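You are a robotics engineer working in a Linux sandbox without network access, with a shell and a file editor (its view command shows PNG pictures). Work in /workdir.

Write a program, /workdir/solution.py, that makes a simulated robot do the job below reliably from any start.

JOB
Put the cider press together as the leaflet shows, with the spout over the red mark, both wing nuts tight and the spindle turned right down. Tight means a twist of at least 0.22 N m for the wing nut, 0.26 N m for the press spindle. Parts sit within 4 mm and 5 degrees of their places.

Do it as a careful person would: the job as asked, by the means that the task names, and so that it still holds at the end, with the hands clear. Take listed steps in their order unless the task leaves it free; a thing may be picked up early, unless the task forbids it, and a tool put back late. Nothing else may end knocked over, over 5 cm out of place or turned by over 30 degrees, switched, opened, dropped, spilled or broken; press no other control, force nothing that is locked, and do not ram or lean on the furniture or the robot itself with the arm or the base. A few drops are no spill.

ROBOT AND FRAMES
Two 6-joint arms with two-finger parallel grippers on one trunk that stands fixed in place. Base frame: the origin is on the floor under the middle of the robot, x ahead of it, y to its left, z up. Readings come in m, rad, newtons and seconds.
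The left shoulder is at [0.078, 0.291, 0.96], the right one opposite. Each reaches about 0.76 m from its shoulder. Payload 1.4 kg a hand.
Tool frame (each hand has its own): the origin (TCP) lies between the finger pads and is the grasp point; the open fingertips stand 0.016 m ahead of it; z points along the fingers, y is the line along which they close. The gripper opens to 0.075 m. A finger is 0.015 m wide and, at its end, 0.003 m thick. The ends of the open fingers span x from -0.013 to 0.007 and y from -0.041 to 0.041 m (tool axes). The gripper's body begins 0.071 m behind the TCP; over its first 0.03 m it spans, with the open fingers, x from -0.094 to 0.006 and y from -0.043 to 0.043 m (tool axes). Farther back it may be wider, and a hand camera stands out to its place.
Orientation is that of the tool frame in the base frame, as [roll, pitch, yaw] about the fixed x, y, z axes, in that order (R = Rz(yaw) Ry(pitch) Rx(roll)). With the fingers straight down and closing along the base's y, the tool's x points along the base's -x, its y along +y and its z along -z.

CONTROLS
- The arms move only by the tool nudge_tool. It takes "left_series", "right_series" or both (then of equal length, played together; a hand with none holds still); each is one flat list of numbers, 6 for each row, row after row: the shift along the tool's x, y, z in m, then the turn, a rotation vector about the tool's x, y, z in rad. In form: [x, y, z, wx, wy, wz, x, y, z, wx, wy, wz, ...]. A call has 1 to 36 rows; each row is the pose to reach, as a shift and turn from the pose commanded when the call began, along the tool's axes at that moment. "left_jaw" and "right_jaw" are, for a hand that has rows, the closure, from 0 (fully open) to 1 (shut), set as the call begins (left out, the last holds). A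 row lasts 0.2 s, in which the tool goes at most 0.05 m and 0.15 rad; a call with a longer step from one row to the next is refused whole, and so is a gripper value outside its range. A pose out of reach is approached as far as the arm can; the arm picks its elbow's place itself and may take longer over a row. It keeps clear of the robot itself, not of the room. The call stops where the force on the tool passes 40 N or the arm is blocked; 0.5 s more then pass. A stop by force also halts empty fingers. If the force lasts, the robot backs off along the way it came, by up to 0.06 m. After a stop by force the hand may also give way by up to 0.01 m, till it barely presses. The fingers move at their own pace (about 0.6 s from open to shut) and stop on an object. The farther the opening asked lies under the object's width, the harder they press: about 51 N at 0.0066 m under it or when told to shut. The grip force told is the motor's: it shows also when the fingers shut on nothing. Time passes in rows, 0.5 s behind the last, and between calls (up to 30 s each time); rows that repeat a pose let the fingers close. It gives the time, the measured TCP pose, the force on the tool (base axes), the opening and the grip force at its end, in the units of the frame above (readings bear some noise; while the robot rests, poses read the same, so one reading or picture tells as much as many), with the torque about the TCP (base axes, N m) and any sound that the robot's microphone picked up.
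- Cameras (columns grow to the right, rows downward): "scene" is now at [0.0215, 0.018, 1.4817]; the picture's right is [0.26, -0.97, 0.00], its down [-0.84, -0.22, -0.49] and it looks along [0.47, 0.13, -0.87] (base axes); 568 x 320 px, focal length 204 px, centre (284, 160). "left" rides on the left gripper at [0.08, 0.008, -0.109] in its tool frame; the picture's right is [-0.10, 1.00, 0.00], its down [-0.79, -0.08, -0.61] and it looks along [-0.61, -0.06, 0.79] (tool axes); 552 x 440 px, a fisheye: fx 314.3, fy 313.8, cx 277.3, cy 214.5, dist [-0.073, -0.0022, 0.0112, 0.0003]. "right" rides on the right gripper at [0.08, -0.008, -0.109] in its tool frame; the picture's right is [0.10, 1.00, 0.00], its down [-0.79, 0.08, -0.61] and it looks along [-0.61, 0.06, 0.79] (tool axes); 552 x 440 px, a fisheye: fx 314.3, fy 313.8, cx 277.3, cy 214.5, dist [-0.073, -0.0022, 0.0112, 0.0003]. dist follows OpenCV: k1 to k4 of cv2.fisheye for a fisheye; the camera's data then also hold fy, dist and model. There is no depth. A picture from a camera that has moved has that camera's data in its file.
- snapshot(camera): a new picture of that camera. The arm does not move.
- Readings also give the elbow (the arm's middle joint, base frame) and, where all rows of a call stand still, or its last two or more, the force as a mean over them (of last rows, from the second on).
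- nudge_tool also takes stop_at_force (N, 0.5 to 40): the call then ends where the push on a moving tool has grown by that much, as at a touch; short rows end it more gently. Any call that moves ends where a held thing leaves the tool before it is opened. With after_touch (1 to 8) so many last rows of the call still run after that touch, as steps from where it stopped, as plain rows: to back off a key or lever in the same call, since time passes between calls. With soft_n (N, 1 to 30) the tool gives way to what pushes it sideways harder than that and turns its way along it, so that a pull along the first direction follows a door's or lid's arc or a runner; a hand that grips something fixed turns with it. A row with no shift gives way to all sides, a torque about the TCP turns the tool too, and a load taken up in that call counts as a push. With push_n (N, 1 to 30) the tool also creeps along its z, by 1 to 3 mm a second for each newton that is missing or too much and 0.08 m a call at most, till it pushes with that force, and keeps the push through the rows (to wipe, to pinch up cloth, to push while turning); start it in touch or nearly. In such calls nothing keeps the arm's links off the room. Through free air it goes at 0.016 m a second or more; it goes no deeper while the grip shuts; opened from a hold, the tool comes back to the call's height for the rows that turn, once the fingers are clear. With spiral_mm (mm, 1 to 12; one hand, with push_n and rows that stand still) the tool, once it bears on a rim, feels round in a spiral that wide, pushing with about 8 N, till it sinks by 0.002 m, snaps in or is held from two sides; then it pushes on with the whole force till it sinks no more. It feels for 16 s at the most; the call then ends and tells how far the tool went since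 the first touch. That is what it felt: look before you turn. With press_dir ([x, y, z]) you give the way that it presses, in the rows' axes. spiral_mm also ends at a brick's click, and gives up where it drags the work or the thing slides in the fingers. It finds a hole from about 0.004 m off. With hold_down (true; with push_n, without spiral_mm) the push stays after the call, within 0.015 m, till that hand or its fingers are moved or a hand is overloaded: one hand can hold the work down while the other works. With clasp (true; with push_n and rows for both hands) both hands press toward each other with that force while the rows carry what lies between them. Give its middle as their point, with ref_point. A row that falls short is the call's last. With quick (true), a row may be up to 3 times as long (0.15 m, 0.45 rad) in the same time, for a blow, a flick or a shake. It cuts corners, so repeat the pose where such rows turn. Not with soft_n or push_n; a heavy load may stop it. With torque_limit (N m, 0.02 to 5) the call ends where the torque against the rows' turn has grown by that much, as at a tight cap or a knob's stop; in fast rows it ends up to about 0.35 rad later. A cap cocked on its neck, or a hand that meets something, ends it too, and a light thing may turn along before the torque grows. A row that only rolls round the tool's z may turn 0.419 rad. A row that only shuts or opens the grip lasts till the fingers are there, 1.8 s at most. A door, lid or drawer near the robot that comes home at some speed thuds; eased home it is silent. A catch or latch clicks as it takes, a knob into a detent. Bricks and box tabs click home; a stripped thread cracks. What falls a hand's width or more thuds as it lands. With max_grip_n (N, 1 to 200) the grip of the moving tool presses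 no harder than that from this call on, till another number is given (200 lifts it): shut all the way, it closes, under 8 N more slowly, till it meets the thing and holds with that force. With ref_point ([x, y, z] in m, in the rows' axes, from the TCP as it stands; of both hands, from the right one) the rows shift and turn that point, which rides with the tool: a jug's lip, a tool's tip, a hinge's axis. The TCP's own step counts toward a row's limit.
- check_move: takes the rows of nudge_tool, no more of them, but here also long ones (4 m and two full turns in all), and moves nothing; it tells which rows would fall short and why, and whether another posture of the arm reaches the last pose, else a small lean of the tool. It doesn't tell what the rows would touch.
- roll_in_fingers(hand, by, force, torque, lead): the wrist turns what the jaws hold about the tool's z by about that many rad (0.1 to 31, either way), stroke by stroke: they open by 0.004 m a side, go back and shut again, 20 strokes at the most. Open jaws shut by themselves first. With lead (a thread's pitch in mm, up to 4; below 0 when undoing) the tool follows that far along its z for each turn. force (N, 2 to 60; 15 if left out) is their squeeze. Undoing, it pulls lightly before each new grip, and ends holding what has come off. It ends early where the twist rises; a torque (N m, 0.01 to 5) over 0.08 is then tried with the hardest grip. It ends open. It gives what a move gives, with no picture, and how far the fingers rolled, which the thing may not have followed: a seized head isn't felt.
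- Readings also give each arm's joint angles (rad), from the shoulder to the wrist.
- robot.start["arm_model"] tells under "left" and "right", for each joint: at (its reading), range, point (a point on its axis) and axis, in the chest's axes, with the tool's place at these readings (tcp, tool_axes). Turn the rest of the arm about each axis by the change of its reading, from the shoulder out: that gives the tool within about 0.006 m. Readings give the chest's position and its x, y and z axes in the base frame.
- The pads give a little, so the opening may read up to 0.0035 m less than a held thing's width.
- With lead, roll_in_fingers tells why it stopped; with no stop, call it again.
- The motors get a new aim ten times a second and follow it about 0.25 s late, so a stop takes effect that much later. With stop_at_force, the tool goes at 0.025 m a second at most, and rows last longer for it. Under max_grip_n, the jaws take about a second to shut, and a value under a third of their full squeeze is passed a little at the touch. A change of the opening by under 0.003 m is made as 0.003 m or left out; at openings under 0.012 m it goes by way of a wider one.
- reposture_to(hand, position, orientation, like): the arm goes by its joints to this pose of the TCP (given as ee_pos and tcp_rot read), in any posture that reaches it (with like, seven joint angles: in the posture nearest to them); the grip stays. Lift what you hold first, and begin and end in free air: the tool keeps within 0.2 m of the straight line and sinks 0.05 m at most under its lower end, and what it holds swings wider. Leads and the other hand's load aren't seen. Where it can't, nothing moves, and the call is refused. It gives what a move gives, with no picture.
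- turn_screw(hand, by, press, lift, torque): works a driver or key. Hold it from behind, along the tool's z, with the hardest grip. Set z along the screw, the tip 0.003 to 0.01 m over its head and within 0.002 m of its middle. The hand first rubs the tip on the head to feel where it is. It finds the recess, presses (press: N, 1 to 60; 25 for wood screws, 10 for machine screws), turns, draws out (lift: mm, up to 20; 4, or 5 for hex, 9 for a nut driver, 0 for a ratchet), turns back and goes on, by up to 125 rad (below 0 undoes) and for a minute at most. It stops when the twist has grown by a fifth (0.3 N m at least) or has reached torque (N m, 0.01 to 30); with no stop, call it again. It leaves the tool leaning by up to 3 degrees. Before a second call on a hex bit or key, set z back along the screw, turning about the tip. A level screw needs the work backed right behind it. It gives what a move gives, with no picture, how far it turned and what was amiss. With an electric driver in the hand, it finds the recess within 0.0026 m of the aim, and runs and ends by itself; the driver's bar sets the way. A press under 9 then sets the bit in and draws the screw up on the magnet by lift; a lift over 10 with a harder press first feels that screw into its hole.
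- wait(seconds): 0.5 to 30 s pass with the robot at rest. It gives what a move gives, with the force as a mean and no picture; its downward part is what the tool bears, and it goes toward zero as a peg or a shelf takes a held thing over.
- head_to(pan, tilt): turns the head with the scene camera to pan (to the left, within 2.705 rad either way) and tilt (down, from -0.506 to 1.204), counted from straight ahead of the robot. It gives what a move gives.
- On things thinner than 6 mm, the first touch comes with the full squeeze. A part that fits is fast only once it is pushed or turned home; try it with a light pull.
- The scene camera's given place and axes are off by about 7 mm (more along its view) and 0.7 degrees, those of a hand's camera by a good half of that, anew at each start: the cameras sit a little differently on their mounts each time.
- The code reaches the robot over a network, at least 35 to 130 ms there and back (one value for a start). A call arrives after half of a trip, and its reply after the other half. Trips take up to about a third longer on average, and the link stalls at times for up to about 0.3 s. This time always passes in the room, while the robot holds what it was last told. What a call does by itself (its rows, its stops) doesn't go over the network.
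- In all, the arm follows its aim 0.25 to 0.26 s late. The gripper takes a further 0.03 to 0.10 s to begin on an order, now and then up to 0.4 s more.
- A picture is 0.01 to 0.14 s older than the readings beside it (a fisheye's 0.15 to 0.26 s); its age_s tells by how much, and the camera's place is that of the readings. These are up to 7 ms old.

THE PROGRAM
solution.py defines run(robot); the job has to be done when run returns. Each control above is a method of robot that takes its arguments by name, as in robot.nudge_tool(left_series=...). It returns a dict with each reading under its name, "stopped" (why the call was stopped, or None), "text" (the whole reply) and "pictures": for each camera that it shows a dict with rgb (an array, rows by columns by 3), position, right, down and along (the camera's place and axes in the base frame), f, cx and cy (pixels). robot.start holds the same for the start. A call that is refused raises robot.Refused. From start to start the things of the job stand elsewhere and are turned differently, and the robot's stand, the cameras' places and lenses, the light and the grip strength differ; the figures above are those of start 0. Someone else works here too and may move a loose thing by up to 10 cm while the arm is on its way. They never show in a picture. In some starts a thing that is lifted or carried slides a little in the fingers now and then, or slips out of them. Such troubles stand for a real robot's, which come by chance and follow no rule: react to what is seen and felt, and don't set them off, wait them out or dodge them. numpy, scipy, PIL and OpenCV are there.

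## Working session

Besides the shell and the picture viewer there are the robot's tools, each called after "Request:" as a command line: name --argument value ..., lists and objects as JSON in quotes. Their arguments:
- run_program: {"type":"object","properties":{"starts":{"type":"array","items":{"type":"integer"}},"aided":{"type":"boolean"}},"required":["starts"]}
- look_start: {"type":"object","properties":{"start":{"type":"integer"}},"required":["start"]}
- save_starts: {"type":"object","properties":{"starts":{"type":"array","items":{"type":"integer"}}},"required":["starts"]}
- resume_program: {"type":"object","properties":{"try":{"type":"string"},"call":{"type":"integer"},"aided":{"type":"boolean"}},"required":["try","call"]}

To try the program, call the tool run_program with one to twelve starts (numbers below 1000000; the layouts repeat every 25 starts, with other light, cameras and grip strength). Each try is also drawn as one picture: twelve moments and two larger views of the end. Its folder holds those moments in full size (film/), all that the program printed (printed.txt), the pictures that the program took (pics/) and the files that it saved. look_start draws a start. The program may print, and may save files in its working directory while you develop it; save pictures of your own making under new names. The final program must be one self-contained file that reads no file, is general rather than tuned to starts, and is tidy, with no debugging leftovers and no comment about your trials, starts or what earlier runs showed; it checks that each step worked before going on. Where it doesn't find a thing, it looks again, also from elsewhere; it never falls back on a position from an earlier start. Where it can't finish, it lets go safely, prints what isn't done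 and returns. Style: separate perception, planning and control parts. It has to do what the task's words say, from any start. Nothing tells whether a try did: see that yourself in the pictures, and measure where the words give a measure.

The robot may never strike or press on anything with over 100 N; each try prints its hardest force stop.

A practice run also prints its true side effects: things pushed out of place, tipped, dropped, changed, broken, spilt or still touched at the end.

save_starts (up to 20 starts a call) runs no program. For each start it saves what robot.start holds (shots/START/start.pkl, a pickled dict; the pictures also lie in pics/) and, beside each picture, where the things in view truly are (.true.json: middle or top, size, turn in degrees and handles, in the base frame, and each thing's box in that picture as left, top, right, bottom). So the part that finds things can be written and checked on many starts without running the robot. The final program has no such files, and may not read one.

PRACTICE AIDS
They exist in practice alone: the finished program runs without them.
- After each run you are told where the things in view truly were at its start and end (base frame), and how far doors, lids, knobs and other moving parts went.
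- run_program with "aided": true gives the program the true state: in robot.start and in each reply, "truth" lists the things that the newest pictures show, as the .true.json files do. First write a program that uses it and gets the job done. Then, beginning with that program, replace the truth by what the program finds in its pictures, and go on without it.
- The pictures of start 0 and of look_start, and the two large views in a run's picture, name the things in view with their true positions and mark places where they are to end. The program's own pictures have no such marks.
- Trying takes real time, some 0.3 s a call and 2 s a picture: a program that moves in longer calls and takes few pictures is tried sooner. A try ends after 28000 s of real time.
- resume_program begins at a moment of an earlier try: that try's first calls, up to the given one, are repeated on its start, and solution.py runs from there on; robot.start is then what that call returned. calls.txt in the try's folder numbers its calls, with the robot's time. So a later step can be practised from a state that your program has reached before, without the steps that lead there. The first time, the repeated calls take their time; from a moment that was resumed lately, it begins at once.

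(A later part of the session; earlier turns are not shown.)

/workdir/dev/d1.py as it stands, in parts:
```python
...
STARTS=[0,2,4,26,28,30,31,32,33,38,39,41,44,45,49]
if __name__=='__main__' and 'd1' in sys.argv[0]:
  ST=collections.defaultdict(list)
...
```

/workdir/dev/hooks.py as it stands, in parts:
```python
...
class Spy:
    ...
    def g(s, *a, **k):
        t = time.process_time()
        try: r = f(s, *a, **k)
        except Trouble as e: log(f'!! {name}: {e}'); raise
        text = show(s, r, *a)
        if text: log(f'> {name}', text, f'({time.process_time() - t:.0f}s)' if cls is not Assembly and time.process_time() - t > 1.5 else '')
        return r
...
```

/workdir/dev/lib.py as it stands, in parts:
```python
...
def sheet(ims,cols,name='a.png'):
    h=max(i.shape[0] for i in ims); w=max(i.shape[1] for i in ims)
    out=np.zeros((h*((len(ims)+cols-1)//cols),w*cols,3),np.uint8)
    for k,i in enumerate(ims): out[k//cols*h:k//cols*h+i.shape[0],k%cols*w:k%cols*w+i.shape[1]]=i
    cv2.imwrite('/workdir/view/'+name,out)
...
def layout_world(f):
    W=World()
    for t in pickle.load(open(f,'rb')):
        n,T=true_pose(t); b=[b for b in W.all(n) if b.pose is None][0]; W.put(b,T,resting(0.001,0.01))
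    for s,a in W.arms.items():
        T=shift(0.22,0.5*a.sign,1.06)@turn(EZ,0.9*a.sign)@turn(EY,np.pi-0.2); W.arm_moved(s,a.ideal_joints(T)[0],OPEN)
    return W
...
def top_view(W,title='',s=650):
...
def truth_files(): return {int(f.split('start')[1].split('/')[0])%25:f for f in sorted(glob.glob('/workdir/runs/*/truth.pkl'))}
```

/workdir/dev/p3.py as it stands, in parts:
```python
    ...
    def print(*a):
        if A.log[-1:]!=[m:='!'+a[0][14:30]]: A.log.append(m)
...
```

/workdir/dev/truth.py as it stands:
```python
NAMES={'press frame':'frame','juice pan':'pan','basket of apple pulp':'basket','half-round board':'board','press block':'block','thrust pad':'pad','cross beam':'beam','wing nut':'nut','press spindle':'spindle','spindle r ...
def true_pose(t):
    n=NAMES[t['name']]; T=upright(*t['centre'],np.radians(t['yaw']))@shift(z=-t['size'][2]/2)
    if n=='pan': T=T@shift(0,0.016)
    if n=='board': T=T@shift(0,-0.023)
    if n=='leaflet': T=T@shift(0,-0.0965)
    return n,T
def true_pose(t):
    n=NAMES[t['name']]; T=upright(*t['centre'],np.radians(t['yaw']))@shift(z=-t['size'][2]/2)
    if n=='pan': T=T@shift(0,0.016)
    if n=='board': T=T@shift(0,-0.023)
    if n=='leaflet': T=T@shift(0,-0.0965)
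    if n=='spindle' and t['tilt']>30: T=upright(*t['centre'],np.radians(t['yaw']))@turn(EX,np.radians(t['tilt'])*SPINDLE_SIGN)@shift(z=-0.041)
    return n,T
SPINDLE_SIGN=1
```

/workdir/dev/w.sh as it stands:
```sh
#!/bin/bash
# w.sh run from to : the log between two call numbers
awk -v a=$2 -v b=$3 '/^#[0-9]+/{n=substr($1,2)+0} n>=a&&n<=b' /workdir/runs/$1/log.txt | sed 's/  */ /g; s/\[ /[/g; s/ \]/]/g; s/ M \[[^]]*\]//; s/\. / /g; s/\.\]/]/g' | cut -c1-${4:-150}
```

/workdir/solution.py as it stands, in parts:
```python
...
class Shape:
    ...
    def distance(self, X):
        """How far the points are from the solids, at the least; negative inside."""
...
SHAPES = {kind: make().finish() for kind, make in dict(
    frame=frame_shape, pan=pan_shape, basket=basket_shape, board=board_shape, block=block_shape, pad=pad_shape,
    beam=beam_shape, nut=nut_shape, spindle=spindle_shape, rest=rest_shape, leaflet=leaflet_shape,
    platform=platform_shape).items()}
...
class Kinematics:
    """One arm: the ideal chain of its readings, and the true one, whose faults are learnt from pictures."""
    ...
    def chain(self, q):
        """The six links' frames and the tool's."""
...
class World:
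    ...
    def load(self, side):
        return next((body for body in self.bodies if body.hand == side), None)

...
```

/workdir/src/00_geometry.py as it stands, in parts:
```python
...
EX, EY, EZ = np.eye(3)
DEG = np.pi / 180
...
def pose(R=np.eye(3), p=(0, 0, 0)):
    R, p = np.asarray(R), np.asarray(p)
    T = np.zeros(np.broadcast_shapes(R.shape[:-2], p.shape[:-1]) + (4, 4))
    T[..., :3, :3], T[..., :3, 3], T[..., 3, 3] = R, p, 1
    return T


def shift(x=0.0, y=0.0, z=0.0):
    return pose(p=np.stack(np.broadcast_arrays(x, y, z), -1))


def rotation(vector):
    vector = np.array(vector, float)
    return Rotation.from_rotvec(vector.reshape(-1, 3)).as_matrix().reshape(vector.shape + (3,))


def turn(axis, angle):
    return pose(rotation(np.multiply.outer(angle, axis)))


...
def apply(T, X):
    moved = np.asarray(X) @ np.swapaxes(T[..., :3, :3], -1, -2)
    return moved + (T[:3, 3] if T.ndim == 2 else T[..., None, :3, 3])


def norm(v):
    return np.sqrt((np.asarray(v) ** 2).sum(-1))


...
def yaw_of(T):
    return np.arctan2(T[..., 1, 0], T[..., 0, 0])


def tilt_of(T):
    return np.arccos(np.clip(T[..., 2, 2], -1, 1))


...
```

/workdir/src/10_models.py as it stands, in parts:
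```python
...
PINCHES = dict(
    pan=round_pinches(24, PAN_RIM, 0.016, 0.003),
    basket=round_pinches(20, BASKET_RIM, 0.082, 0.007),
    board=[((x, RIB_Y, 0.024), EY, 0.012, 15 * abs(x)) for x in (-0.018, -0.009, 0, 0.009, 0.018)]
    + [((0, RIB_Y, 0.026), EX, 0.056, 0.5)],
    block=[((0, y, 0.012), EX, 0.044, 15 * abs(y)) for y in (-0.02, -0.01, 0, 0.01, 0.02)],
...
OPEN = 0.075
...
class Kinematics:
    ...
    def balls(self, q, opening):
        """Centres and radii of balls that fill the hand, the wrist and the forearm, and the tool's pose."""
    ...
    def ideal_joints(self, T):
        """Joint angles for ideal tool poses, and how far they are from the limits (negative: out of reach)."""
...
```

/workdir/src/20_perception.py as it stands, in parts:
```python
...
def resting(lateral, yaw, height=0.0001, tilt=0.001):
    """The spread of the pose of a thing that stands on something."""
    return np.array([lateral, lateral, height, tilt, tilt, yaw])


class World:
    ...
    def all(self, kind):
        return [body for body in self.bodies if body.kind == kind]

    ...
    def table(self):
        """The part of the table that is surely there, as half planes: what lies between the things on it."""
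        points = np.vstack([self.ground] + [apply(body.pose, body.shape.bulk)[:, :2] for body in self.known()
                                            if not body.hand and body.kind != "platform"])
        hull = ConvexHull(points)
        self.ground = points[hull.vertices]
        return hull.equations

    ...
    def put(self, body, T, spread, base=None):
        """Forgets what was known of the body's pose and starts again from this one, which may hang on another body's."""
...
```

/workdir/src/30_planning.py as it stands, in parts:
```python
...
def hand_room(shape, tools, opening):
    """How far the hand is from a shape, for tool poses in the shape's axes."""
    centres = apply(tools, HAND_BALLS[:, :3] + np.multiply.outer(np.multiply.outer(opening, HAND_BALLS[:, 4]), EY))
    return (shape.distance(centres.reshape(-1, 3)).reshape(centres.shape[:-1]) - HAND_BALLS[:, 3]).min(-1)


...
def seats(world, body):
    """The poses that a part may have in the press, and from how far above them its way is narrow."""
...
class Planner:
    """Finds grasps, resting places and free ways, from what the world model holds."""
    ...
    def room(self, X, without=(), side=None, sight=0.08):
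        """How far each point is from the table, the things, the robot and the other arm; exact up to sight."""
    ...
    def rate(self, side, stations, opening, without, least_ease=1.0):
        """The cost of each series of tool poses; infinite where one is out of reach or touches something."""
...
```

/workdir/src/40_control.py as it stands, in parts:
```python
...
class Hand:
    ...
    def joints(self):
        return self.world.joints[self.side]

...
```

```bash
cd /workdir && dev/w.sh 021_start101 578 596 125 | grep -v "search" ; echo; dev/w.sh 021_start107 616 650 110 | grep -v "search\|see#"
```

```text
#578 1327s l n5 [0.1 -0 20.1] [-0.1 -0.2 0.1] F [-2 1 2] w 25.0 
 see#579 lea0.73 res0.77 spi0.40(1.8mm,1.7) 0.8s
#580 1329s l n3 [-2.2 2.5 1.7] [-0.2 1.3 -1] F [-10 4 2] w 25.0 
#581 1330s l n2 [1.3 0.1 -0.3] [-0 0.4 -0.2] F [1 0 1] w 24.7 
#582 1331s l n1 [0 0 0] [0 0 0] {'jaw': 1.0} F [1 -1 0] w 9.1 
#583 1333s l n6 [-6.6 -14.4 -24.2] [0.1 0 -0] F [5 -1 -5] w 9.1 
 see#584 lea0.03 res0.83 spi*0.49(5.5mm,8.4) 0.9s
#585 1342s l n36 [258.1 80.3 -181.7] [-46.7 42.3 -153.6] F [2 -3 -2] w 9.1 
#586 1343s l n3 [-16.4 3.7 -8.3] [-1.2 -1.7 8.2] F [1 -2 -5] w 9.1 
 see#587 spi*0.60(2.1mm,3.5) 0.8s
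#588 1346s l n5 [-4 -16 15.5] [-0.7 3.6 0.9] F [-1 1 1] w 9.1 
#589 1347s l n3 [-0.3 -3.6 3] [-0.3 0.4 0] F [-2 3 3] w 9.1 
#590 1348s l n1 [0 0 0] [0 0 0] {'jaw': 0.67} F [-1 2 2] w 25.2 
#591 1350s l n6 [1.9 7.5 -40.1] [-1.8 0.1 0.4] F [2 -3 -3] w 25.2 
 see#592 spi0.02 0.7s
!! let_go: the spindle isn't where it should be
PRINT Trying again: the spindle isn't where it should be.
#593 1360s l n35 [75.9 72.4 1.5] [14 -56.7 130.7] {'jaw': 0.0} F [1 -2 -1] w 74.6 
 see#594 fra0.45 lea0.95 res0.79 0.1s
#595 1368s l n16 [-3.7 74.1 -4.9] [13.4 14.6 89.8] {'jaw': 0.0} F [4 -3 0] w 74.6 
 see#596 lea0.65 res0.64 0.1s

#616 1393s l n4 [0.4 0.5 -0.8] [0.4 -10.2 0.3] {'jaw': 0.25} F [4 0 2] w 55.9 
> see_screw [-101.4 -0.8 201.5] yaw 21 tilt 0.3 TRUE [-102 0 200] yaw 21 tilt 0 
#618 1395s l n5 [4.7 -0.5 19.1] [0 -0.3 0.1] F [2 0 0] w 55.9 
#619 1396s l n1 [0 0 0] [0 0 0] {'jaw': 1.0} F [-5 0 0] w 39.0 
#620 1400s l n29 [-0.3 2.9 0.8] [12.5 0.5 46.5] {'torque_limit': 0.4} F [3 0 2] w 39.0 stopped in row 7 (left 
> twist 8 of 48 limit 0.4 firm True 
#621 1400s l n1 [0 0 0] [0 0 0] {'jaw': 0.25} F [1 0 1] w 56.0 
#622 1402s l n4 [-4.9 -0.3 -19.4] [-0 -0 0.1] F [-1 1 -2] w 56.0 
== saved fit12 call 622
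> fit nut done at 1402s real 2894 cpu 345 
> transfer spindle l w9 lean 35 final False (2s)
#623 1409s l n18 [-42.9 -306.6 202.1] [-5.1 -21 29] {'jaw': 0.67} F [3 -3 1] w 25.0 
#625 1411s l n4 [1.7 2 22.6] [-0.4 1 0] F [-10 6 1] w 25.0 
#626 1412s l n5 [1.2 -1.7 20.1] [0.2 0.1 0.5] F [-6 3 2] w 25.0 
PRINT Trying again: a pose is out of the left arm's reach.
#628 1414s l n1 [0 0 0] [0 0 0] {'jaw': 0.67} F [-6 4 1] w 25.0 
#629 1416s l n6 [0.4 1.1 -39.9] [-0.2 -0 -0.1] F [8 -5 -2] w 25.0 
> transfer spindle r w9 lean 43 final False 
#630 1423s l n24 [282.2 459.3 -330.2] [-9.8 26.3 -63.3] {'jaw': 0.0} F [2 2 3] w 74.5 
#631 1428s r n23 [256.3 611 195] [-41.5 -11.9 -20.5] {'jaw': 0.67} F [-1 0 2] w 24.9 
#633 1430s r n4 [-0.8 -2 21.9] [-1 -2.8 -0.9] F [-6 -4 2] w 24.9 
#634 1432s r n5 [-0 -0.7 20.5] [-0.1 -0.1 -0.1] F [-7 -4 2] w 24.9 
#635 1433s r n2 [1.8 -1.6 0.1] [0.2 0.2 -0.2] F [2 2 3] w 24.9 
#636 1434s r n2 [0.9 -0.8 -0.1] [0.2 0.2 -0.2] F [2 2 3] w 24.8 
#638 1436s r n2 [0.2 -1.3 -0.4] [0.1 -0.2 -0.1] F [4 2 2] w 24.9 
#639 1437s r n2 [0.4 -1.1 -0.1] [0.2 0.1 -0.1] F [4 3 2] w 24.8 
#640 1438s r n2 [0.6 -1.1 0] [0.3 0.2 -0.1] F [-7 -3 2] w 24.9 
#641 1439s r n1 [0 0 0] [0 0 0] {'jaw': 1.0} F [-5 -3 3] w 9.1 
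#642 1440s r n6 [-16.2 13.9 -20] [0 0.1 0] F [3 2 -5] w 9.1 
#644 1447s r n27 [77.1 -113.5 -225.9] [-45.4 -37.6 -125.7] F [-2 1 -9] w 9.1 
#646 1450s r n5 [7.8 18.5 10.7] [1 -1 -1] F [-1 -1 2] w 9.1 
#647 1451s r n3 [0.6 4 1.5] [0.5 -0.3 -0.4] F [1 1 4] w 9.1 
#648 1452s r n1 [0 0 0] [0 0 0] {'jaw': 0.67} F [1 1 -2] w 25.1 
#649 1453s r n6 [0.5 -5 -39.1] [1 -0.1 -1.3] F [-1 2 -2] w 25.1 
!! let_go: the spindle isn't where it should be
PRINT Trying again: the spindle isn't where it should be.
```

```bash
cd /workdir && cat dev/p3.py dev/fake.py par.sh; cat > dev/y4.py <<'E'
exec(open('/workdir/dev/lib.py').read())
F=truth_files(); ims=[]
for s in (2,5,10,11,15,22,3,9,18,13,17,19,23):
    ims.append(cv2.resize(top_view(layout_world(F[s]),str(s)),None,fx=0.55,fy=0.55,interpolation=cv2.INTER_AREA))
sheet(ims,4)
E
python3 dev/y4.py
```

```text
exec(open('/workdir/dev/fake.py').read())
import traceback,builtins
F=truth_files(); args=sys.argv[2:]; screws='s' in args; only=[a for a in args if a.isalpha() and a!='s']
import resource
for k in ([int(a) for a in args if a.isdigit()] or sorted(F))[int(sys.argv[1])::2]:
    A=fake_assembly(F[k]); W=A.world; t=time.time(); out=[]
    def print(*a):
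        if A.log[-1:]!=[m:='!'+a[0][14:30]]: A.log.append(m)
    if not screws: A.screw_down=lambda b:0
    for b in [W['pan'],W['basket']]+W.all('board')+[W['block'],W['pad'],W['beam']]+W.all('nut')+[W['spindle']]:
        A.log.clear(); t1=time.time(); A.strokes=0
        try:
            if only and b.kind not in only: raise Trouble('skip')
            A.fit(b)
        except Exception as e:
            if not isinstance(e,Trouble): traceback.print_exc(limit=-3)
            A.log.append('X'); W.put(b,seats(W,b)[0][0],resting(0.001,0.01)); b.fitted=True
            for h in A.hands.values(): A.robot.T[h.side]=h.arm.overhead(0.22,0.5*h.arm.sign,1.06); h._read(A.robot.reply()); h.aim=h.reading
        if not only or b.kind in only: out.append(b.kind[:3]+' '+''.join(A.log)+(f'+{A.strokes}' if A.strokes>1 else '')+(f'({time.time()-t1:.0f}s)' if time.time()-t1>8 else ''))
    builtins.print(k,'|'.join(out),f'{time.time()-t:.0f}s sim {A.robot.t:.0f}s',flush=True)
builtins.print("rss",resource.getrusage(0).ru_maxrss//1024)
"""kinematic stand-in: perfect perception, no physics"""
exec(open('/workdir/dev/lib.py').read())
class Fake:
    Refused=RuntimeError
    def __init__(s):
        s.start=start_data(0); s.T={k:read_tool(s.start,k) for k in ('left','right')}; s.w={'left':OPEN,'right':OPEN}; s.t=0; s.n=0; s.looks=0; s.width=0
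    def reply(s):
        r=dict(stopped=None,time=s.t,text='')
        for k,T in s.T.items(): r.update({k+'_ee_pos':T[:3,3],k+'_tcp_rot':Rotation.from_matrix(T[:3,:3]).as_euler('xyz'),k+'_force':[0,0,0],k+'_moment':[0,0,0],k+'_gripper_width':s.w[k]})
        return r
    def nudge_tool(s,**k):
        side='left' if 'left_series' in k else 'right'; rows=np.array(k[side+'_series']).reshape(-1,6); assert len(rows)<=36
        P=s.T[side]@from_twist(np.vstack([np.zeros(6),rows])); d,a=gap(P[:-1],P[1:]); assert d.max()<0.05 and a.max()<0.15,(d.max(),a.max())
        m=Kinematics(side).ideal_joints(P)[1].min(); assert m>-0.001,m
        s.T[side]=P[-1]; s.t+=0.2*len(rows)+0.6; s.n+=1
        if side+'_jaw' in k: s.w[side]=max(OPEN*(1-k[side+'_jaw']),s.width if k[side+'_jaw']==1 else 0)
        return s.reply()
def fake_assembly(f):
    r=Fake(); A=Assembly(r); W=A.world
    for t in pickle.load(open(f,'rb')):
        n,T=true_pose(t); b=[b for b in W.all(n) if b.pose is None][0]; W.put(b,T,resting(0.001,0.01)); b.sure=True
    W.table()
    for side,h in A.hands.items():
        r.T[side]=h.arm.overhead(0.22,0.5*h.arm.sign,1.06); h._read(r.reply()); h.aim=h.reading; W.mounts[side]=h.nominal_mount
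    def observe(*d):
        r.looks+=1
        for b in W.known(): b.support=0.8
    W.observe=observe; W.doubt=lambda *a:0; A.picture=lambda h:1
    pinch,pick,twist=A.pinch,A.pick,A.twist; A.log=[]; A.strokes=0
    def p(hand,body,grasp): r.width=grasp.width; return pinch(hand,body,grasp)
    def q(hand,body,grasp,*a): A.log.append(hand.side[0]+f'{180-tilt_of(body.pose@grasp.pose)/DEG:.0f}'); return pick(hand,body,grasp,*a)
    def t(hand,body,*a): A.strokes+=1; return twist(hand,body,*a)[0], W.place_of(body)[2,3]-TABLE<THREADS[body.kind].home+0.0005
    A.pinch,A.pick,A.twist=p,q,t
    return A
#!/bin/bash
# runs a dev script twice (arg 0 and 1) in parallel
export OMP_NUM_THREADS=1 OPENBLAS_NUM_THREADS=1; cd /workdir
timeout 570 python3 $1 0 "${@:2}" > /tmp/a0 2>&1 & timeout 570 python3 $1 1 "${@:2}" > /tmp/a1 2>&1; wait; cat /tmp/a0 /tmp/a1
```

View /workdir/view/a.png

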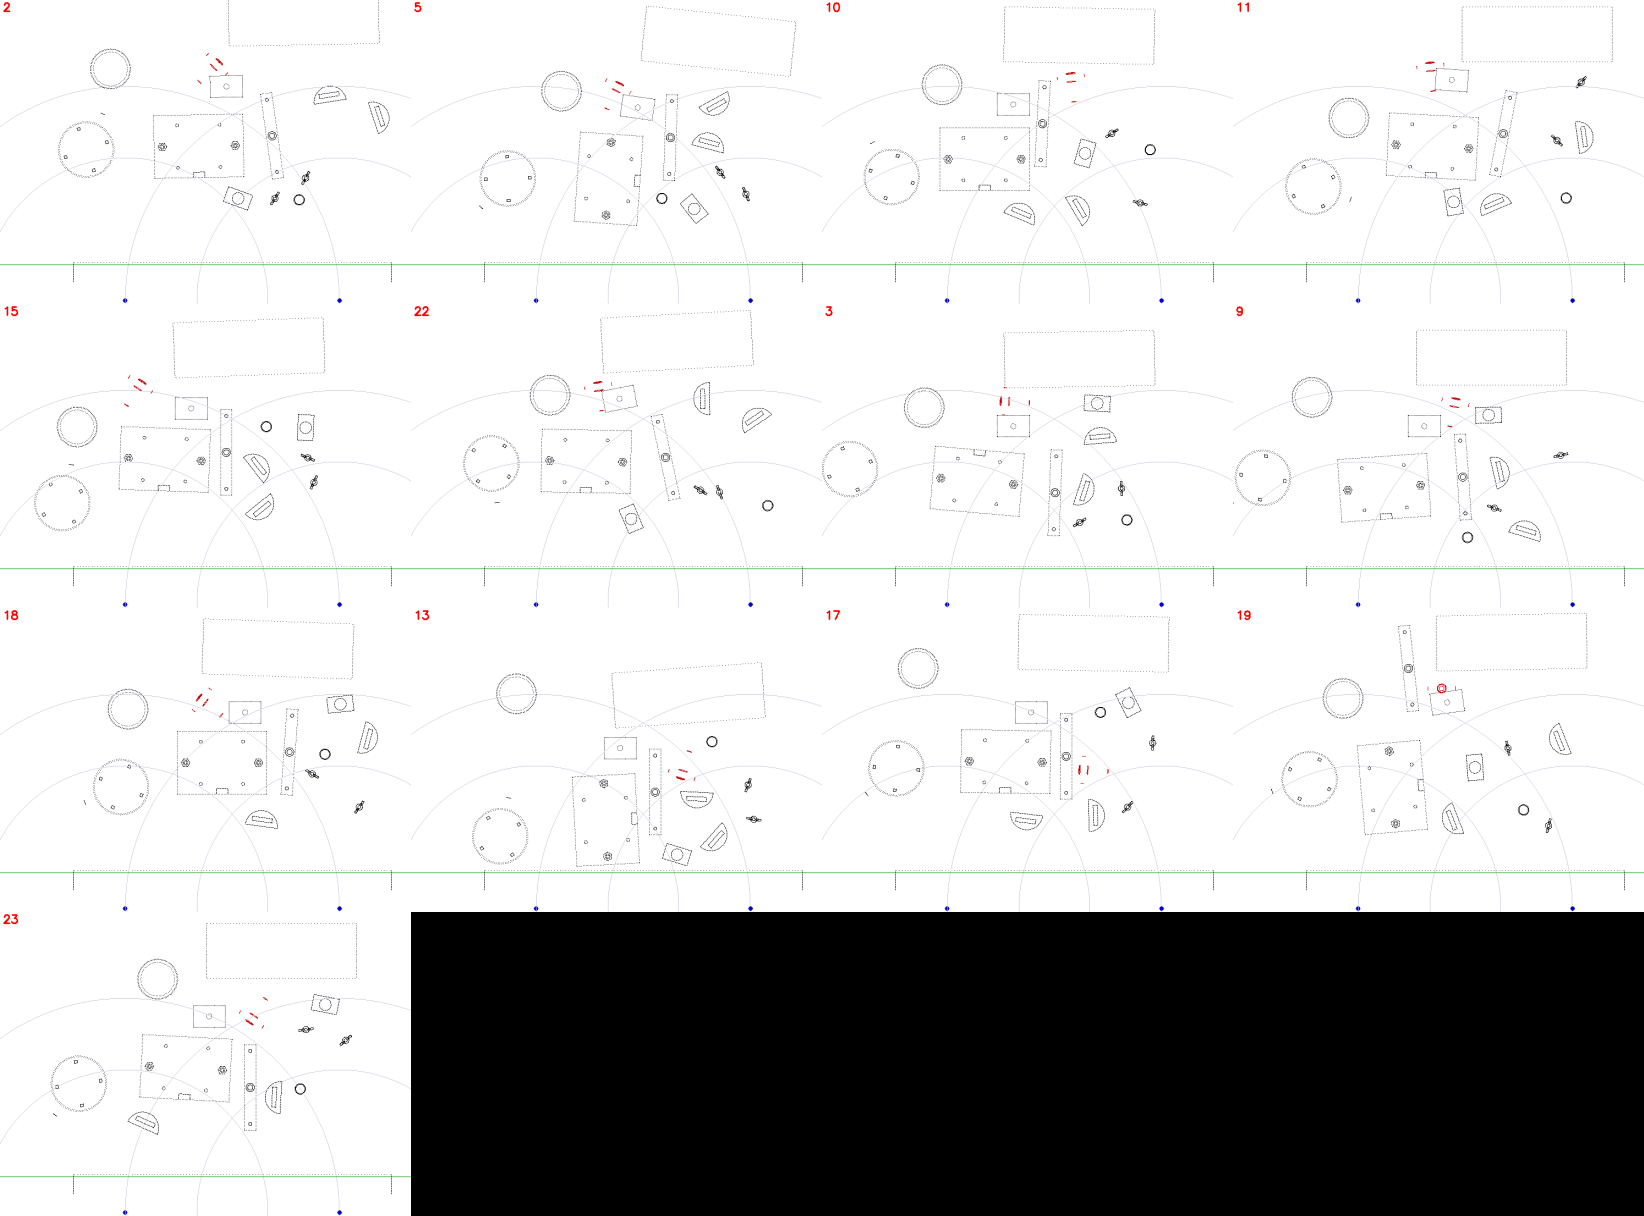

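```bash
cd /workdir && cat > dev/y5.py <<'E'
exec(open('/workdir/dev/lib.py').read())
F=truth_files(); rng=np.random.default_rng(0)
ORDER=['pan','basket','board','block','pad','beam','nut','spindle']
def world(s,kind):
    W=layout_world(F[s])
    for b in W.bodies: b.sure=True
    W.table()
    for k in ORDER[:ORDER.index(kind)]:
        for b in W.all(k): W.put(b,seats(W,b)[0][0],resting(0.001,0.01)); b.fitted=True
    return W
def rough(kind,n):
    P=PINCHES[kind]
    if kind=='beam': P=[((x,0,0.009),EY,0.032,0) for x in np.arange(-7,8)*0.015]
    if kind=='spindle': P=P+[((0,0,z),rotation(a*EZ)@EX,0.014,0) for z in (0.008,0.018) for a in np.arange(-3,4)*0.2]+[((0,0,0.07),EZ,0.024,0)]*3+[((0,0,0.07),EY,0.026,0)]
    i=rng.integers(len(P),size=n); point=np.array([p[0] for p in P])[i]; y=np.array([p[1] for p in P])[i]*rng.choice([-1,1],(n,1)); width=np.array([p[2] for p in P])[i]
    across=np.where(abs(y[:,2:])>0.5,EX,EZ); skew=rng.uniform(-0.5,0.5,(n,3))*[1,0,1]*rng.uniform(0,1,(n,1)); depth=rng.uniform(0.003,0.0135,n)
    T=pose(np.stack([np.cross(y,across),y,across],2),point)@turn(EY,rng.uniform(0,6.3,n))@pose(rotation(skew))@shift(0.0005,0,-depth)
    return T,width,norm(skew),depth,point
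CASES=[(2,'spindle'),(5,'spindle'),(10,'spindle'),(11,'spindle'),(15,'spindle'),(22,'spindle'),(3,'spindle'),(9,'spindle'),(18,'spindle'),(19,'spindle'),(23,'spindle'),(3,'block'),(9,'block'),(18,'block'),(23,'block'),(13,'block'),(17,'basket'),(23,'basket'),(19,'beam')]
if __name__=='__main__':
  for s,kind in CASES[int(sys.argv[1])::2]:
    W=world(s,kind); P=Planner(W); b=W[kind]; T,width,skew,depth,point=rough(kind,150000); out=[]
    for side in ('left','right'):
        tools=b.pose@T; k=np.flatnonzero(tools[:,2,2]<0); k=k[W.arms[side].ideal_joints(tools[k])[1]>0.04]
        op=np.minimum(OPEN,width+0.016+0.03*skew); k=k[hand_room(b.shape,T[k],op[k])>0.0015] if len(k) else k
        for without in ([b],[b,W['rest']]):
            if not len(k): continue
            c=P.rate(side,np.stack([tools[k],shift(z=0.02)@tools[k]],1),op[k],without); g=k[np.isfinite(c)]
            if len(g): j=g[skew[g].argmin()]; out.append(f"{side[0]}{'-rest' if len(without)>1 else ''} n{len(g)} skew{skew[j]/DEG:.0f} w{sorted(set((width[g]*1e3).round().astype(int).tolist()))} lean{180-tilt_of(tools[j])/DEG:.0f}")
            if kind!='spindle': break
    print(s,kind,[round(float(norm((apply(b.pose,b.shape.middle)-a.base)[:2])),2) for a in W.arms.values()],' | '.join(out),flush=True)
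E
./par.sh dev/y5.py
```

```text
2 spindle [0.68, 0.74] 
10 spindle [0.69, 0.65] r n136 skew0 w[9, 14] lean41 | r-rest n136 skew0 w[9, 14] lean41
15 spindle [0.59, 0.82] l n130 skew0 w[9, 14] lean25 | l-rest n139 skew0 w[9, 14] lean25
3 spindle [0.6, 0.7] l n45 skew0 w[9] lean35 | l-rest n164 skew0 w[9, 14] lean19
18 spindle [0.61, 0.67] l n15 skew0 w[9] lean37 | l-rest n15 skew0 w[9] lean37
23 spindle [0.67, 0.61] l n1 skew16 w[9] lean41 | l-rest n1 skew16 w[9] lean41 | r n493 skew0 w[9, 14, 24] lean31 | r-rest n493 skew0 w[9, 14, 24] lean31
9 block [0.64, 0.58] l n2 skew17 w[44] lean36 | r n841 skew1 w[44] lean39
23 block [0.81, 0.58] r n242 skew6 w[44] lean48
17 basket [0.68, 0.96] l n1277 skew0 w[7] lean59
19 beam [0.69, 0.81] l n52 skew0 w[32] lean28
5 spindle [0.61, 0.69] l n22 skew0 w[9, 14] lean36 | l-rest n22 skew0 w[9, 14] lean36 | r-rest n22 skew0 w[9] lean50
11 spindle [0.66, 0.74] 
22 spindle [0.61, 0.72] l n41 skew0 w[9] lean34 | l-rest n46 skew0 w[9, 14] lean34
9 spindle [0.6, 0.63] l n84 skew0 w[9, 14] lean30 | l-rest n257 skew0 w[9, 14] lean34 | r n123 skew0 w[9, 14] lean41 | r-rest n155 skew0 w[9, 14] lean41
19 spindle [0.66, 0.72] l n973 skew0 w[9, 24, 26] lean56 | l-rest n1254 skew0 w[9, 24, 26] lean56 | r n1846 skew0 w[9, 24, 26] lean56 | r-rest n2484 skew0 w[9, 24, 26] lean56
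3 block [0.7, 0.59] r n320 skew4 w[44] lean46
18 block [0.83, 0.57] r n185 skew9 w[44] lean24
13 block [0.42, 0.25] l n18 skew15 w[44] lean21 | r n12 skew9 w[44] lean10
23 basket [0.66, 0.83] l n1270 skew0 w[7] lean50
```

```bash
cd /workdir && cat > dev/y6.py <<'E'
src=open('/workdir/dev/y5.py').read().split("if __name__")[0]; exec(src)
s=(2,11)[int(sys.argv[1])]; kind='spindle'
for stage in ('spindle','board'):
  W=world(s,stage); P=Planner(W); b=W[kind]; T,width,skew,depth,point=rough(kind,400000)
  print(s,stage,'tip',b.pose[:3,3],'hub',apply(b.pose,[0,0,0.07]),'rest',W['rest'].pose[:3,3])
  side='left'; tools=b.pose@T; k=np.flatnonzero(tools[:,2,2]<0); k=k[W.arms[side].ideal_joints(tools[k])[1]>0.04]
  op=np.minimum(OPEN,width+0.012+0.02*skew); k=k[hand_room(b.shape,T[k],op[k])>0.001]
  for name,without in (('all',[b]),('-rest',[b,W['rest']]),('-press',[b]+[o for o in W.bodies if o.fitted]),('none',W.bodies)):
    for ease in (1,0.3):
      c=P.rate(side,np.stack([tools[k],shift(z=0.02)@tools[k]],1),op[k],without,ease); g=k[np.isfinite(c)]
      if len(g): j=g[skew[g].argmin()]; print('  ',name,ease,f"n{len(g)} skew{skew[j]/DEG:.0f} w{sorted(set((width[g]*1e3).round().astype(int).tolist()))} lean{180-tilt_of(tools[j])/DEG:.0f}",point[j],depth[j].round(4))
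E
./par.sh dev/y6.py
```

```text
2 spindle tip [0.67  0.093 0.747] hub [0.719 0.044 0.754] rest [0.658 0.017 0.74 ]
   -press 1 n11 skew1 w[14] lean47 [0.    0.    0.018] 0.0129
   -press 0.3 n27 skew0 w[14] lean48 [0.    0.    0.018] 0.0107
   none 1 n92 skew0 w[9, 14] lean48 [0.    0.    0.048] 0.0105
   none 0.3 n212 skew0 w[9, 14] lean49 [0.    0.    0.048] 0.0127
2 board tip [0.67  0.093 0.747] hub [0.719 0.044 0.754] rest [0.658 0.017 0.74 ]
   all 0.3 n1 skew18 w[14] lean39 [0.    0.    0.008] 0.0133
   -rest 1 n18 skew0 w[9] lean44 [-0.028  0.     0.071] 0.0133
   -rest 0.3 n46 skew0 w[9, 14] lean52 [-0.028  0.     0.071] 0.0109
   -press 1 n10 skew0 w[14] lean46 [0.    0.    0.018] 0.0134
   -press 0.3 n28 skew0 w[14] lean46 [0.    0.    0.018] 0.0134
   none 1 n101 skew0 w[9, 14] lean45 [0.    0.    0.028] 0.0129
   none 0.3 n236 skew0 w[9, 14] lean45 [0.    0.    0.028] 0.0129
11 spindle tip [0.644 0.091 0.747] hub [0.714 0.098 0.754] rest [0.676 0.038 0.74 ]
   -press 1 n149 skew0 w[9] lean51 [0.028 0.    0.071] 0.0099
   -press 0.3 n230 skew0 w[9] lean46 [0.028 0.    0.071] 0.0105
   none 1 n418 skew0 w[9, 14] lean45 [-0.028  0.     0.071] 0.0124
   none 0.3 n701 skew0 w[9, 14] lean45 [-0.028  0.     0.071] 0.0124
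11 board tip [0.644 0.091 0.747] hub [0.714 0.098 0.754] rest [0.676 0.038 0.74 ]
   all 1 n15 skew1 w[9] lean42 [0.028 0.    0.071] 0.0128
   all 0.3 n85 skew0 w[9] lean42 [0.028 0.    0.071] 0.0111
   -rest 1 n32 skew0 w[9] lean41 [-0.028  0.     0.071] 0.0133
   -rest 0.3 n113 skew0 w[9] lean42 [0.028 0.    0.071] 0.0111
   -press 1 n137 skew0 w[9] lean49 [0.028 0.    0.071] 0.0116
   -press 0.3 n208 skew0 w[9] lean42 [0.028 0.    0.071] 0.0111
   none 1 n402 skew0 w[9, 14] lean41 [0.    0.    0.048] 0.0131
   none 0.3 n652 skew0 w[9, 14] lean41 [0.    0.    0.048] 0.0131
```

```bash
cd /workdir && cat > dev/y7.py <<'E'
src=open('/workdir/dev/y5.py').read().split("if __name__")[0]; exec(src)
if sys.argv[1]=='0':
  for s,stage in ((2,'pan'),(2,'spindle'),(11,'spindle')):
    W=world(s,stage); P=Planner(W); b=W['spindle']; T,width,skew,depth,point=rough('spindle',500000)
    side='left'; tools=b.pose@T; k=np.flatnonzero(tools[:,2,2]<0); k=k[W.arms[side].ideal_joints(tools[k])[1]>0.04]
    op=np.minimum(OPEN,width+0.012+0.02*skew); k=k[hand_room(b.shape,T[k],op[k])>0.001]
    c=P.rate(side,np.stack([tools[k],shift(z=0.02)@tools[k]],1),op[k],[b]+[o for o in W.bodies if o.fitted],0.5); g=k[np.isfinite(c)]
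    q=W.arms[side].joints(tools[g])[0]; C,r,_=W.arms[side].balls(q,op[g]); room=P.room(C,[b])[:,-7:]-0.045
    for j in np.argsort(-room.min(1))[:3]: print(s,stage,(room[j]*1e3).round(),q[j],point[g[j]],round(skew[g[j]]/DEG),C[j,-7+room[j].argmin()])
else:
    W=world(19,'beam'); P=Planner(W); b=W['beam']; T,width,skew,depth,point=rough('beam',500000); print(b.pose[:3,3],yaw_of(b.pose)/DEG)
    for stage in ('pan','beam'):
      W=world(19,stage); P=Planner(W); b=W['beam']
      side='left'; tools=b.pose@T; k=np.flatnonzero(tools[:,2,2]<0); k=k[W.arms[side].ideal_joints(tools[k])[1]>0.04]
      op=np.minimum(OPEN,width+0.012+0.02*skew); k=k[hand_room(b.shape,T[k],op[k])>0.001]
      c=P.rate(side,np.stack([tools[k],shift(z=0.02)@tools[k]],1),op[k],[b]); g=k[np.isfinite(c)]
      for x in np.unique(point[g,0]): h=g[point[g,0]==x]; print(stage,round(x,3),len(h),round(skew[h].min()/DEG),(180-tilt_of(tools[h])/DEG).min().round())
E
./par.sh dev/y7.py; grep -h "transfer beam" runs/021*/log.txt | sort | uniq -c; ls runs/021_start106/pics | head -12
```

```text
2 pan [ 47. 104. 135. 159.  58.  18.  17.] [ 0.279  1.421  0.502  0.574  1.274 -0.433] [0.    0.    0.008] 2 [0.53  0.165 0.987]
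2 pan [ 41.  98. 131. 171.  66.  23.  15.] [ 0.286  1.362  0.636  0.465  1.328 -0.3  ] [0.    0.    0.008] 7 [0.525 0.163 0.987]
2 pan [ 44. 102. 133. 162.  59.  18.  15.] [ 0.273  1.404  0.544  0.536  1.257 -0.399] [0.    0.    0.008] 12 [0.53  0.168 0.986]
2 spindle [ 21.  76. 111. 160.  19.  -4.  -6.] [ 0.273  1.414  0.518  0.574  1.224 -0.57 ] [0.    0.    0.008] 20 [0.531 0.168 0.987]
2 spindle [ 20.  76. 110. 161.  19.  -4.  -7.] [ 0.275  1.412  0.525  0.55   1.275 -0.36 ] [0.    0.    0.008] 12 [0.53  0.167 0.986]
2 spindle [ 17.  73. 108. 172.  24.  -3.  -9.] [ 0.252  1.352  0.677  0.425  1.173 -0.423] [0.    0.    0.008] 2 [0.528 0.18  0.983]
11 spindle [ 30. 111.  91. 175.   9.   5.   3.] [0.083 1.535 0.461 0.505 1.102 1.68 ] [0.028 0.    0.071] 7 [0.549 0.26  0.942]
11 spindle [ 27. 105.  92. 176.  12.   0.  -0.] [0.094 1.487 0.556 0.448 1.149 1.706] [0.028 0.    0.071] 5 [0.546 0.254 0.944]
11 spindle [ 27. 105.  93. 175.  12.  -1.  -2.] [0.097 1.477 0.566 0.479 1.159 1.833] [0.028 0.    0.071] 12 [0.546 0.252 0.947]
[0.731 0.159 0.74 ] -174.0
pan 0.045 5 3 36.0
pan 0.06 17 0 33.0
pan 0.075 42 0 30.0
pan 0.09 73 0 27.0
pan 0.105 85 0 23.0
beam 0.045 5 3 36.0
beam 0.06 17 0 33.0
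beam 0.075 42 0 30.0
beam 0.09 67 0 27.0
beam 0.105 73 0 23.0
      6 > transfer beam l w32 lean 0 final True 
      1 > transfer beam l w32 lean 15 final True 
      1 > transfer beam l w32 lean 22 final True 
      1 > transfer beam l w32 lean 30 final True 
      2 > transfer beam l w32 lean 7 final True 
      1 > transfer beam r w32 lean 15 final True 
      1 > transfer beam r w32 lean 30 final False (2s)
      1 > transfer beam r w32 lean 30 final False (3s)
000_left.json
000_left.png
000_right.json
000_right.png
000_scene.json
000_scene.png
003_left.json
003_left.png
006_left.json
006_left.png
007_right.json
007_right.png
```

```bash
cd /workdir && cat > dev/y8.py <<'E'
exec(open('/workdir/dev/lib.py').read())
def selfd(arm,q,op):
    F=arm.chain(q); arm.faults*=0; c,r,T=arm.balls(q,op); c,r=c[:-7],r[:-7]
    col=np.linspace(arm.base-[0,0,0.11],arm.base,6); up=apply(F[1],[(0,0,z) for z in np.linspace(0,0.264,8)]); fo=apply(F[2],[(-0.06,0,z) for z in np.linspace(0.02,0.2,6)])
    return [round(float((norm(c[:,None]-P)-r[:,None]).min()*1e3)) for P in (col,up,fo)]+[round(float((SHAPES['platform'].distance(c)-r).min()*1e3))]
arm=Kinematics('left')
A=np.array([0.304,-0.31,2.52,0.789,1.245,-0.936]); B=np.array([0.351,-0.516,2.456,0.934,1.674,0.405])
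print('aim',selfd(arm,A,0.003),'got',selfd(arm,B,0.003), 'mid',selfd(arm,(A+B)/2,0.003))
D=[]
for f in glob.glob('/workdir/runs/021*/state/[0-9]*.pkl'):
    w,name,_=pickle.load(open(f,'rb'))
    if name!='scene': D.append(selfd(Kinematics(name),w['joints'][name],w['openings'][name]))
D=np.array(D); print(len(D),np.percentile(D,[0,0.5,2],0))
E
python3 dev/y8.py; grep -n "check_move" -r dev/*.py runs/*/solution.py | head -3; grep -h "stopped\|fell" runs/021*/log.txt | sed 's/.*stopped in row [0-9]* ([a-z]* hand)//' | cut -c1-50 | sort | uniq -c | sort -rn | head -5; sed -n '38,41p' runs/021_start108/calls.txt; grep -n "^#39\|^#40\|find" runs/021_start108/log.txt | head -3 | cut -c1-100
```

```text
aim [120, 104, 71, 43] got [60, 48, 67, 53] mid [46, 31, 69, 41]
1797 [[ 91.    62.    49.     0.  ]
 [127.98  92.    50.     9.98]
 [160.92 135.92  51.    32.  ]]
dev/ex4.py:44:        r = robot.check_move(left_series=to_twist(inv(h.aim) @ T).tolist())
runs/008_start26/solution.py:919:        r = robot.check_move(left_series=to_twist(inv(h.aim) @ T).tolist())
runs/008_start28/solution.py:919:        r = robot.check_move(left_series=to_twist(inv(h.aim) @ T).tolist())
     30 : the torque grew by the amount  
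     21 : the torque grew by the amount   
      5 : the torque grew by the amoun  
      4 : the held thing left the tool;   
      2 : the held thing left the tool;  
38 158.5 s nudge_tool
39 158.5 s snapshot
40 193.0 s nudge_tool
41 199.3 s nudge_tool
47:#40 193s l n36 [ 120.8  277.9 -129.7] [ -57.8   -2.5 -154.6]  F [ 2 -2  0] M [-0.18, -0.04, 0.05]
497:#390 893s r n2 [-1.3 -0.5 -0.6] [ 0. -0.  0.]  F [-1 -2 -2] M [0.0, -0.02, 0.03] w 33.9   
498:#391 894s r n1 [0. 0. 0.] [0. 0. 0.] {'jaw': 1.0} F [-2 -2  0] M [0.03, -0.08, 0.04] w 15.7   
```

```bash
cd /workdir && sed -n 270,300p src/20_perception.py; git status 2>/dev/null | head -2; mkdir -p old && cp -r src old/src_021
```

```text
    """One Kalman filter over the faults of the arms and of the head camera, and the poses of all things."""

    KINDS = ("frame", "leaflet", "pan", "basket", "beam", "rest", "board", "board", "block", "spindle", "pad", "nut", "nut",
             "platform")
    AGREES = 0.33

    def __init__(self):
        self.arms = {side: Kinematics(side) for side in ("left", "right")}
        self.mounts, self.joints, self.openings = {}, {}, {}
        self.head_fault, self.ground = np.eye(4), np.zeros((0, 2))
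        n = len(Kinematics.FAULT_SPREAD)
        self.blocks = {"left": slice(0, n), "right": slice(n, 2 * n), "scene": slice(2 * n, 2 * n + 6)}
        self.bodies = [Body(kind, slice(2 * n + 6 * i, 2 * n + 6 * i + 6)) for i, kind in enumerate(self.KINDS, 1)]
        self.covariance = np.diag(np.r_[Kinematics.FAULT_SPREAD, Kinematics.FAULT_SPREAD, 0.005, 0.005, 0.01,
                                        [0.01] * 3, np.zeros(6 * len(self.bodies))] ** 2)
        self["platform"].pose, self["platform"].sure = np.eye(4), True

    def all(self, kind):
        return [body for body in self.bodies if body.kind == kind]

    def __getitem__(self, kind):
        return self.all(kind)[0]

    def known(self):
        return [body for body in self.bodies if body.pose is not None]

    def tool(self, side):
        return self.arms[side].true_chain(self.joints[side])[-1]

    def load(self, side):
        return next((body for body in self.bodies if body.hand == side), None)
```

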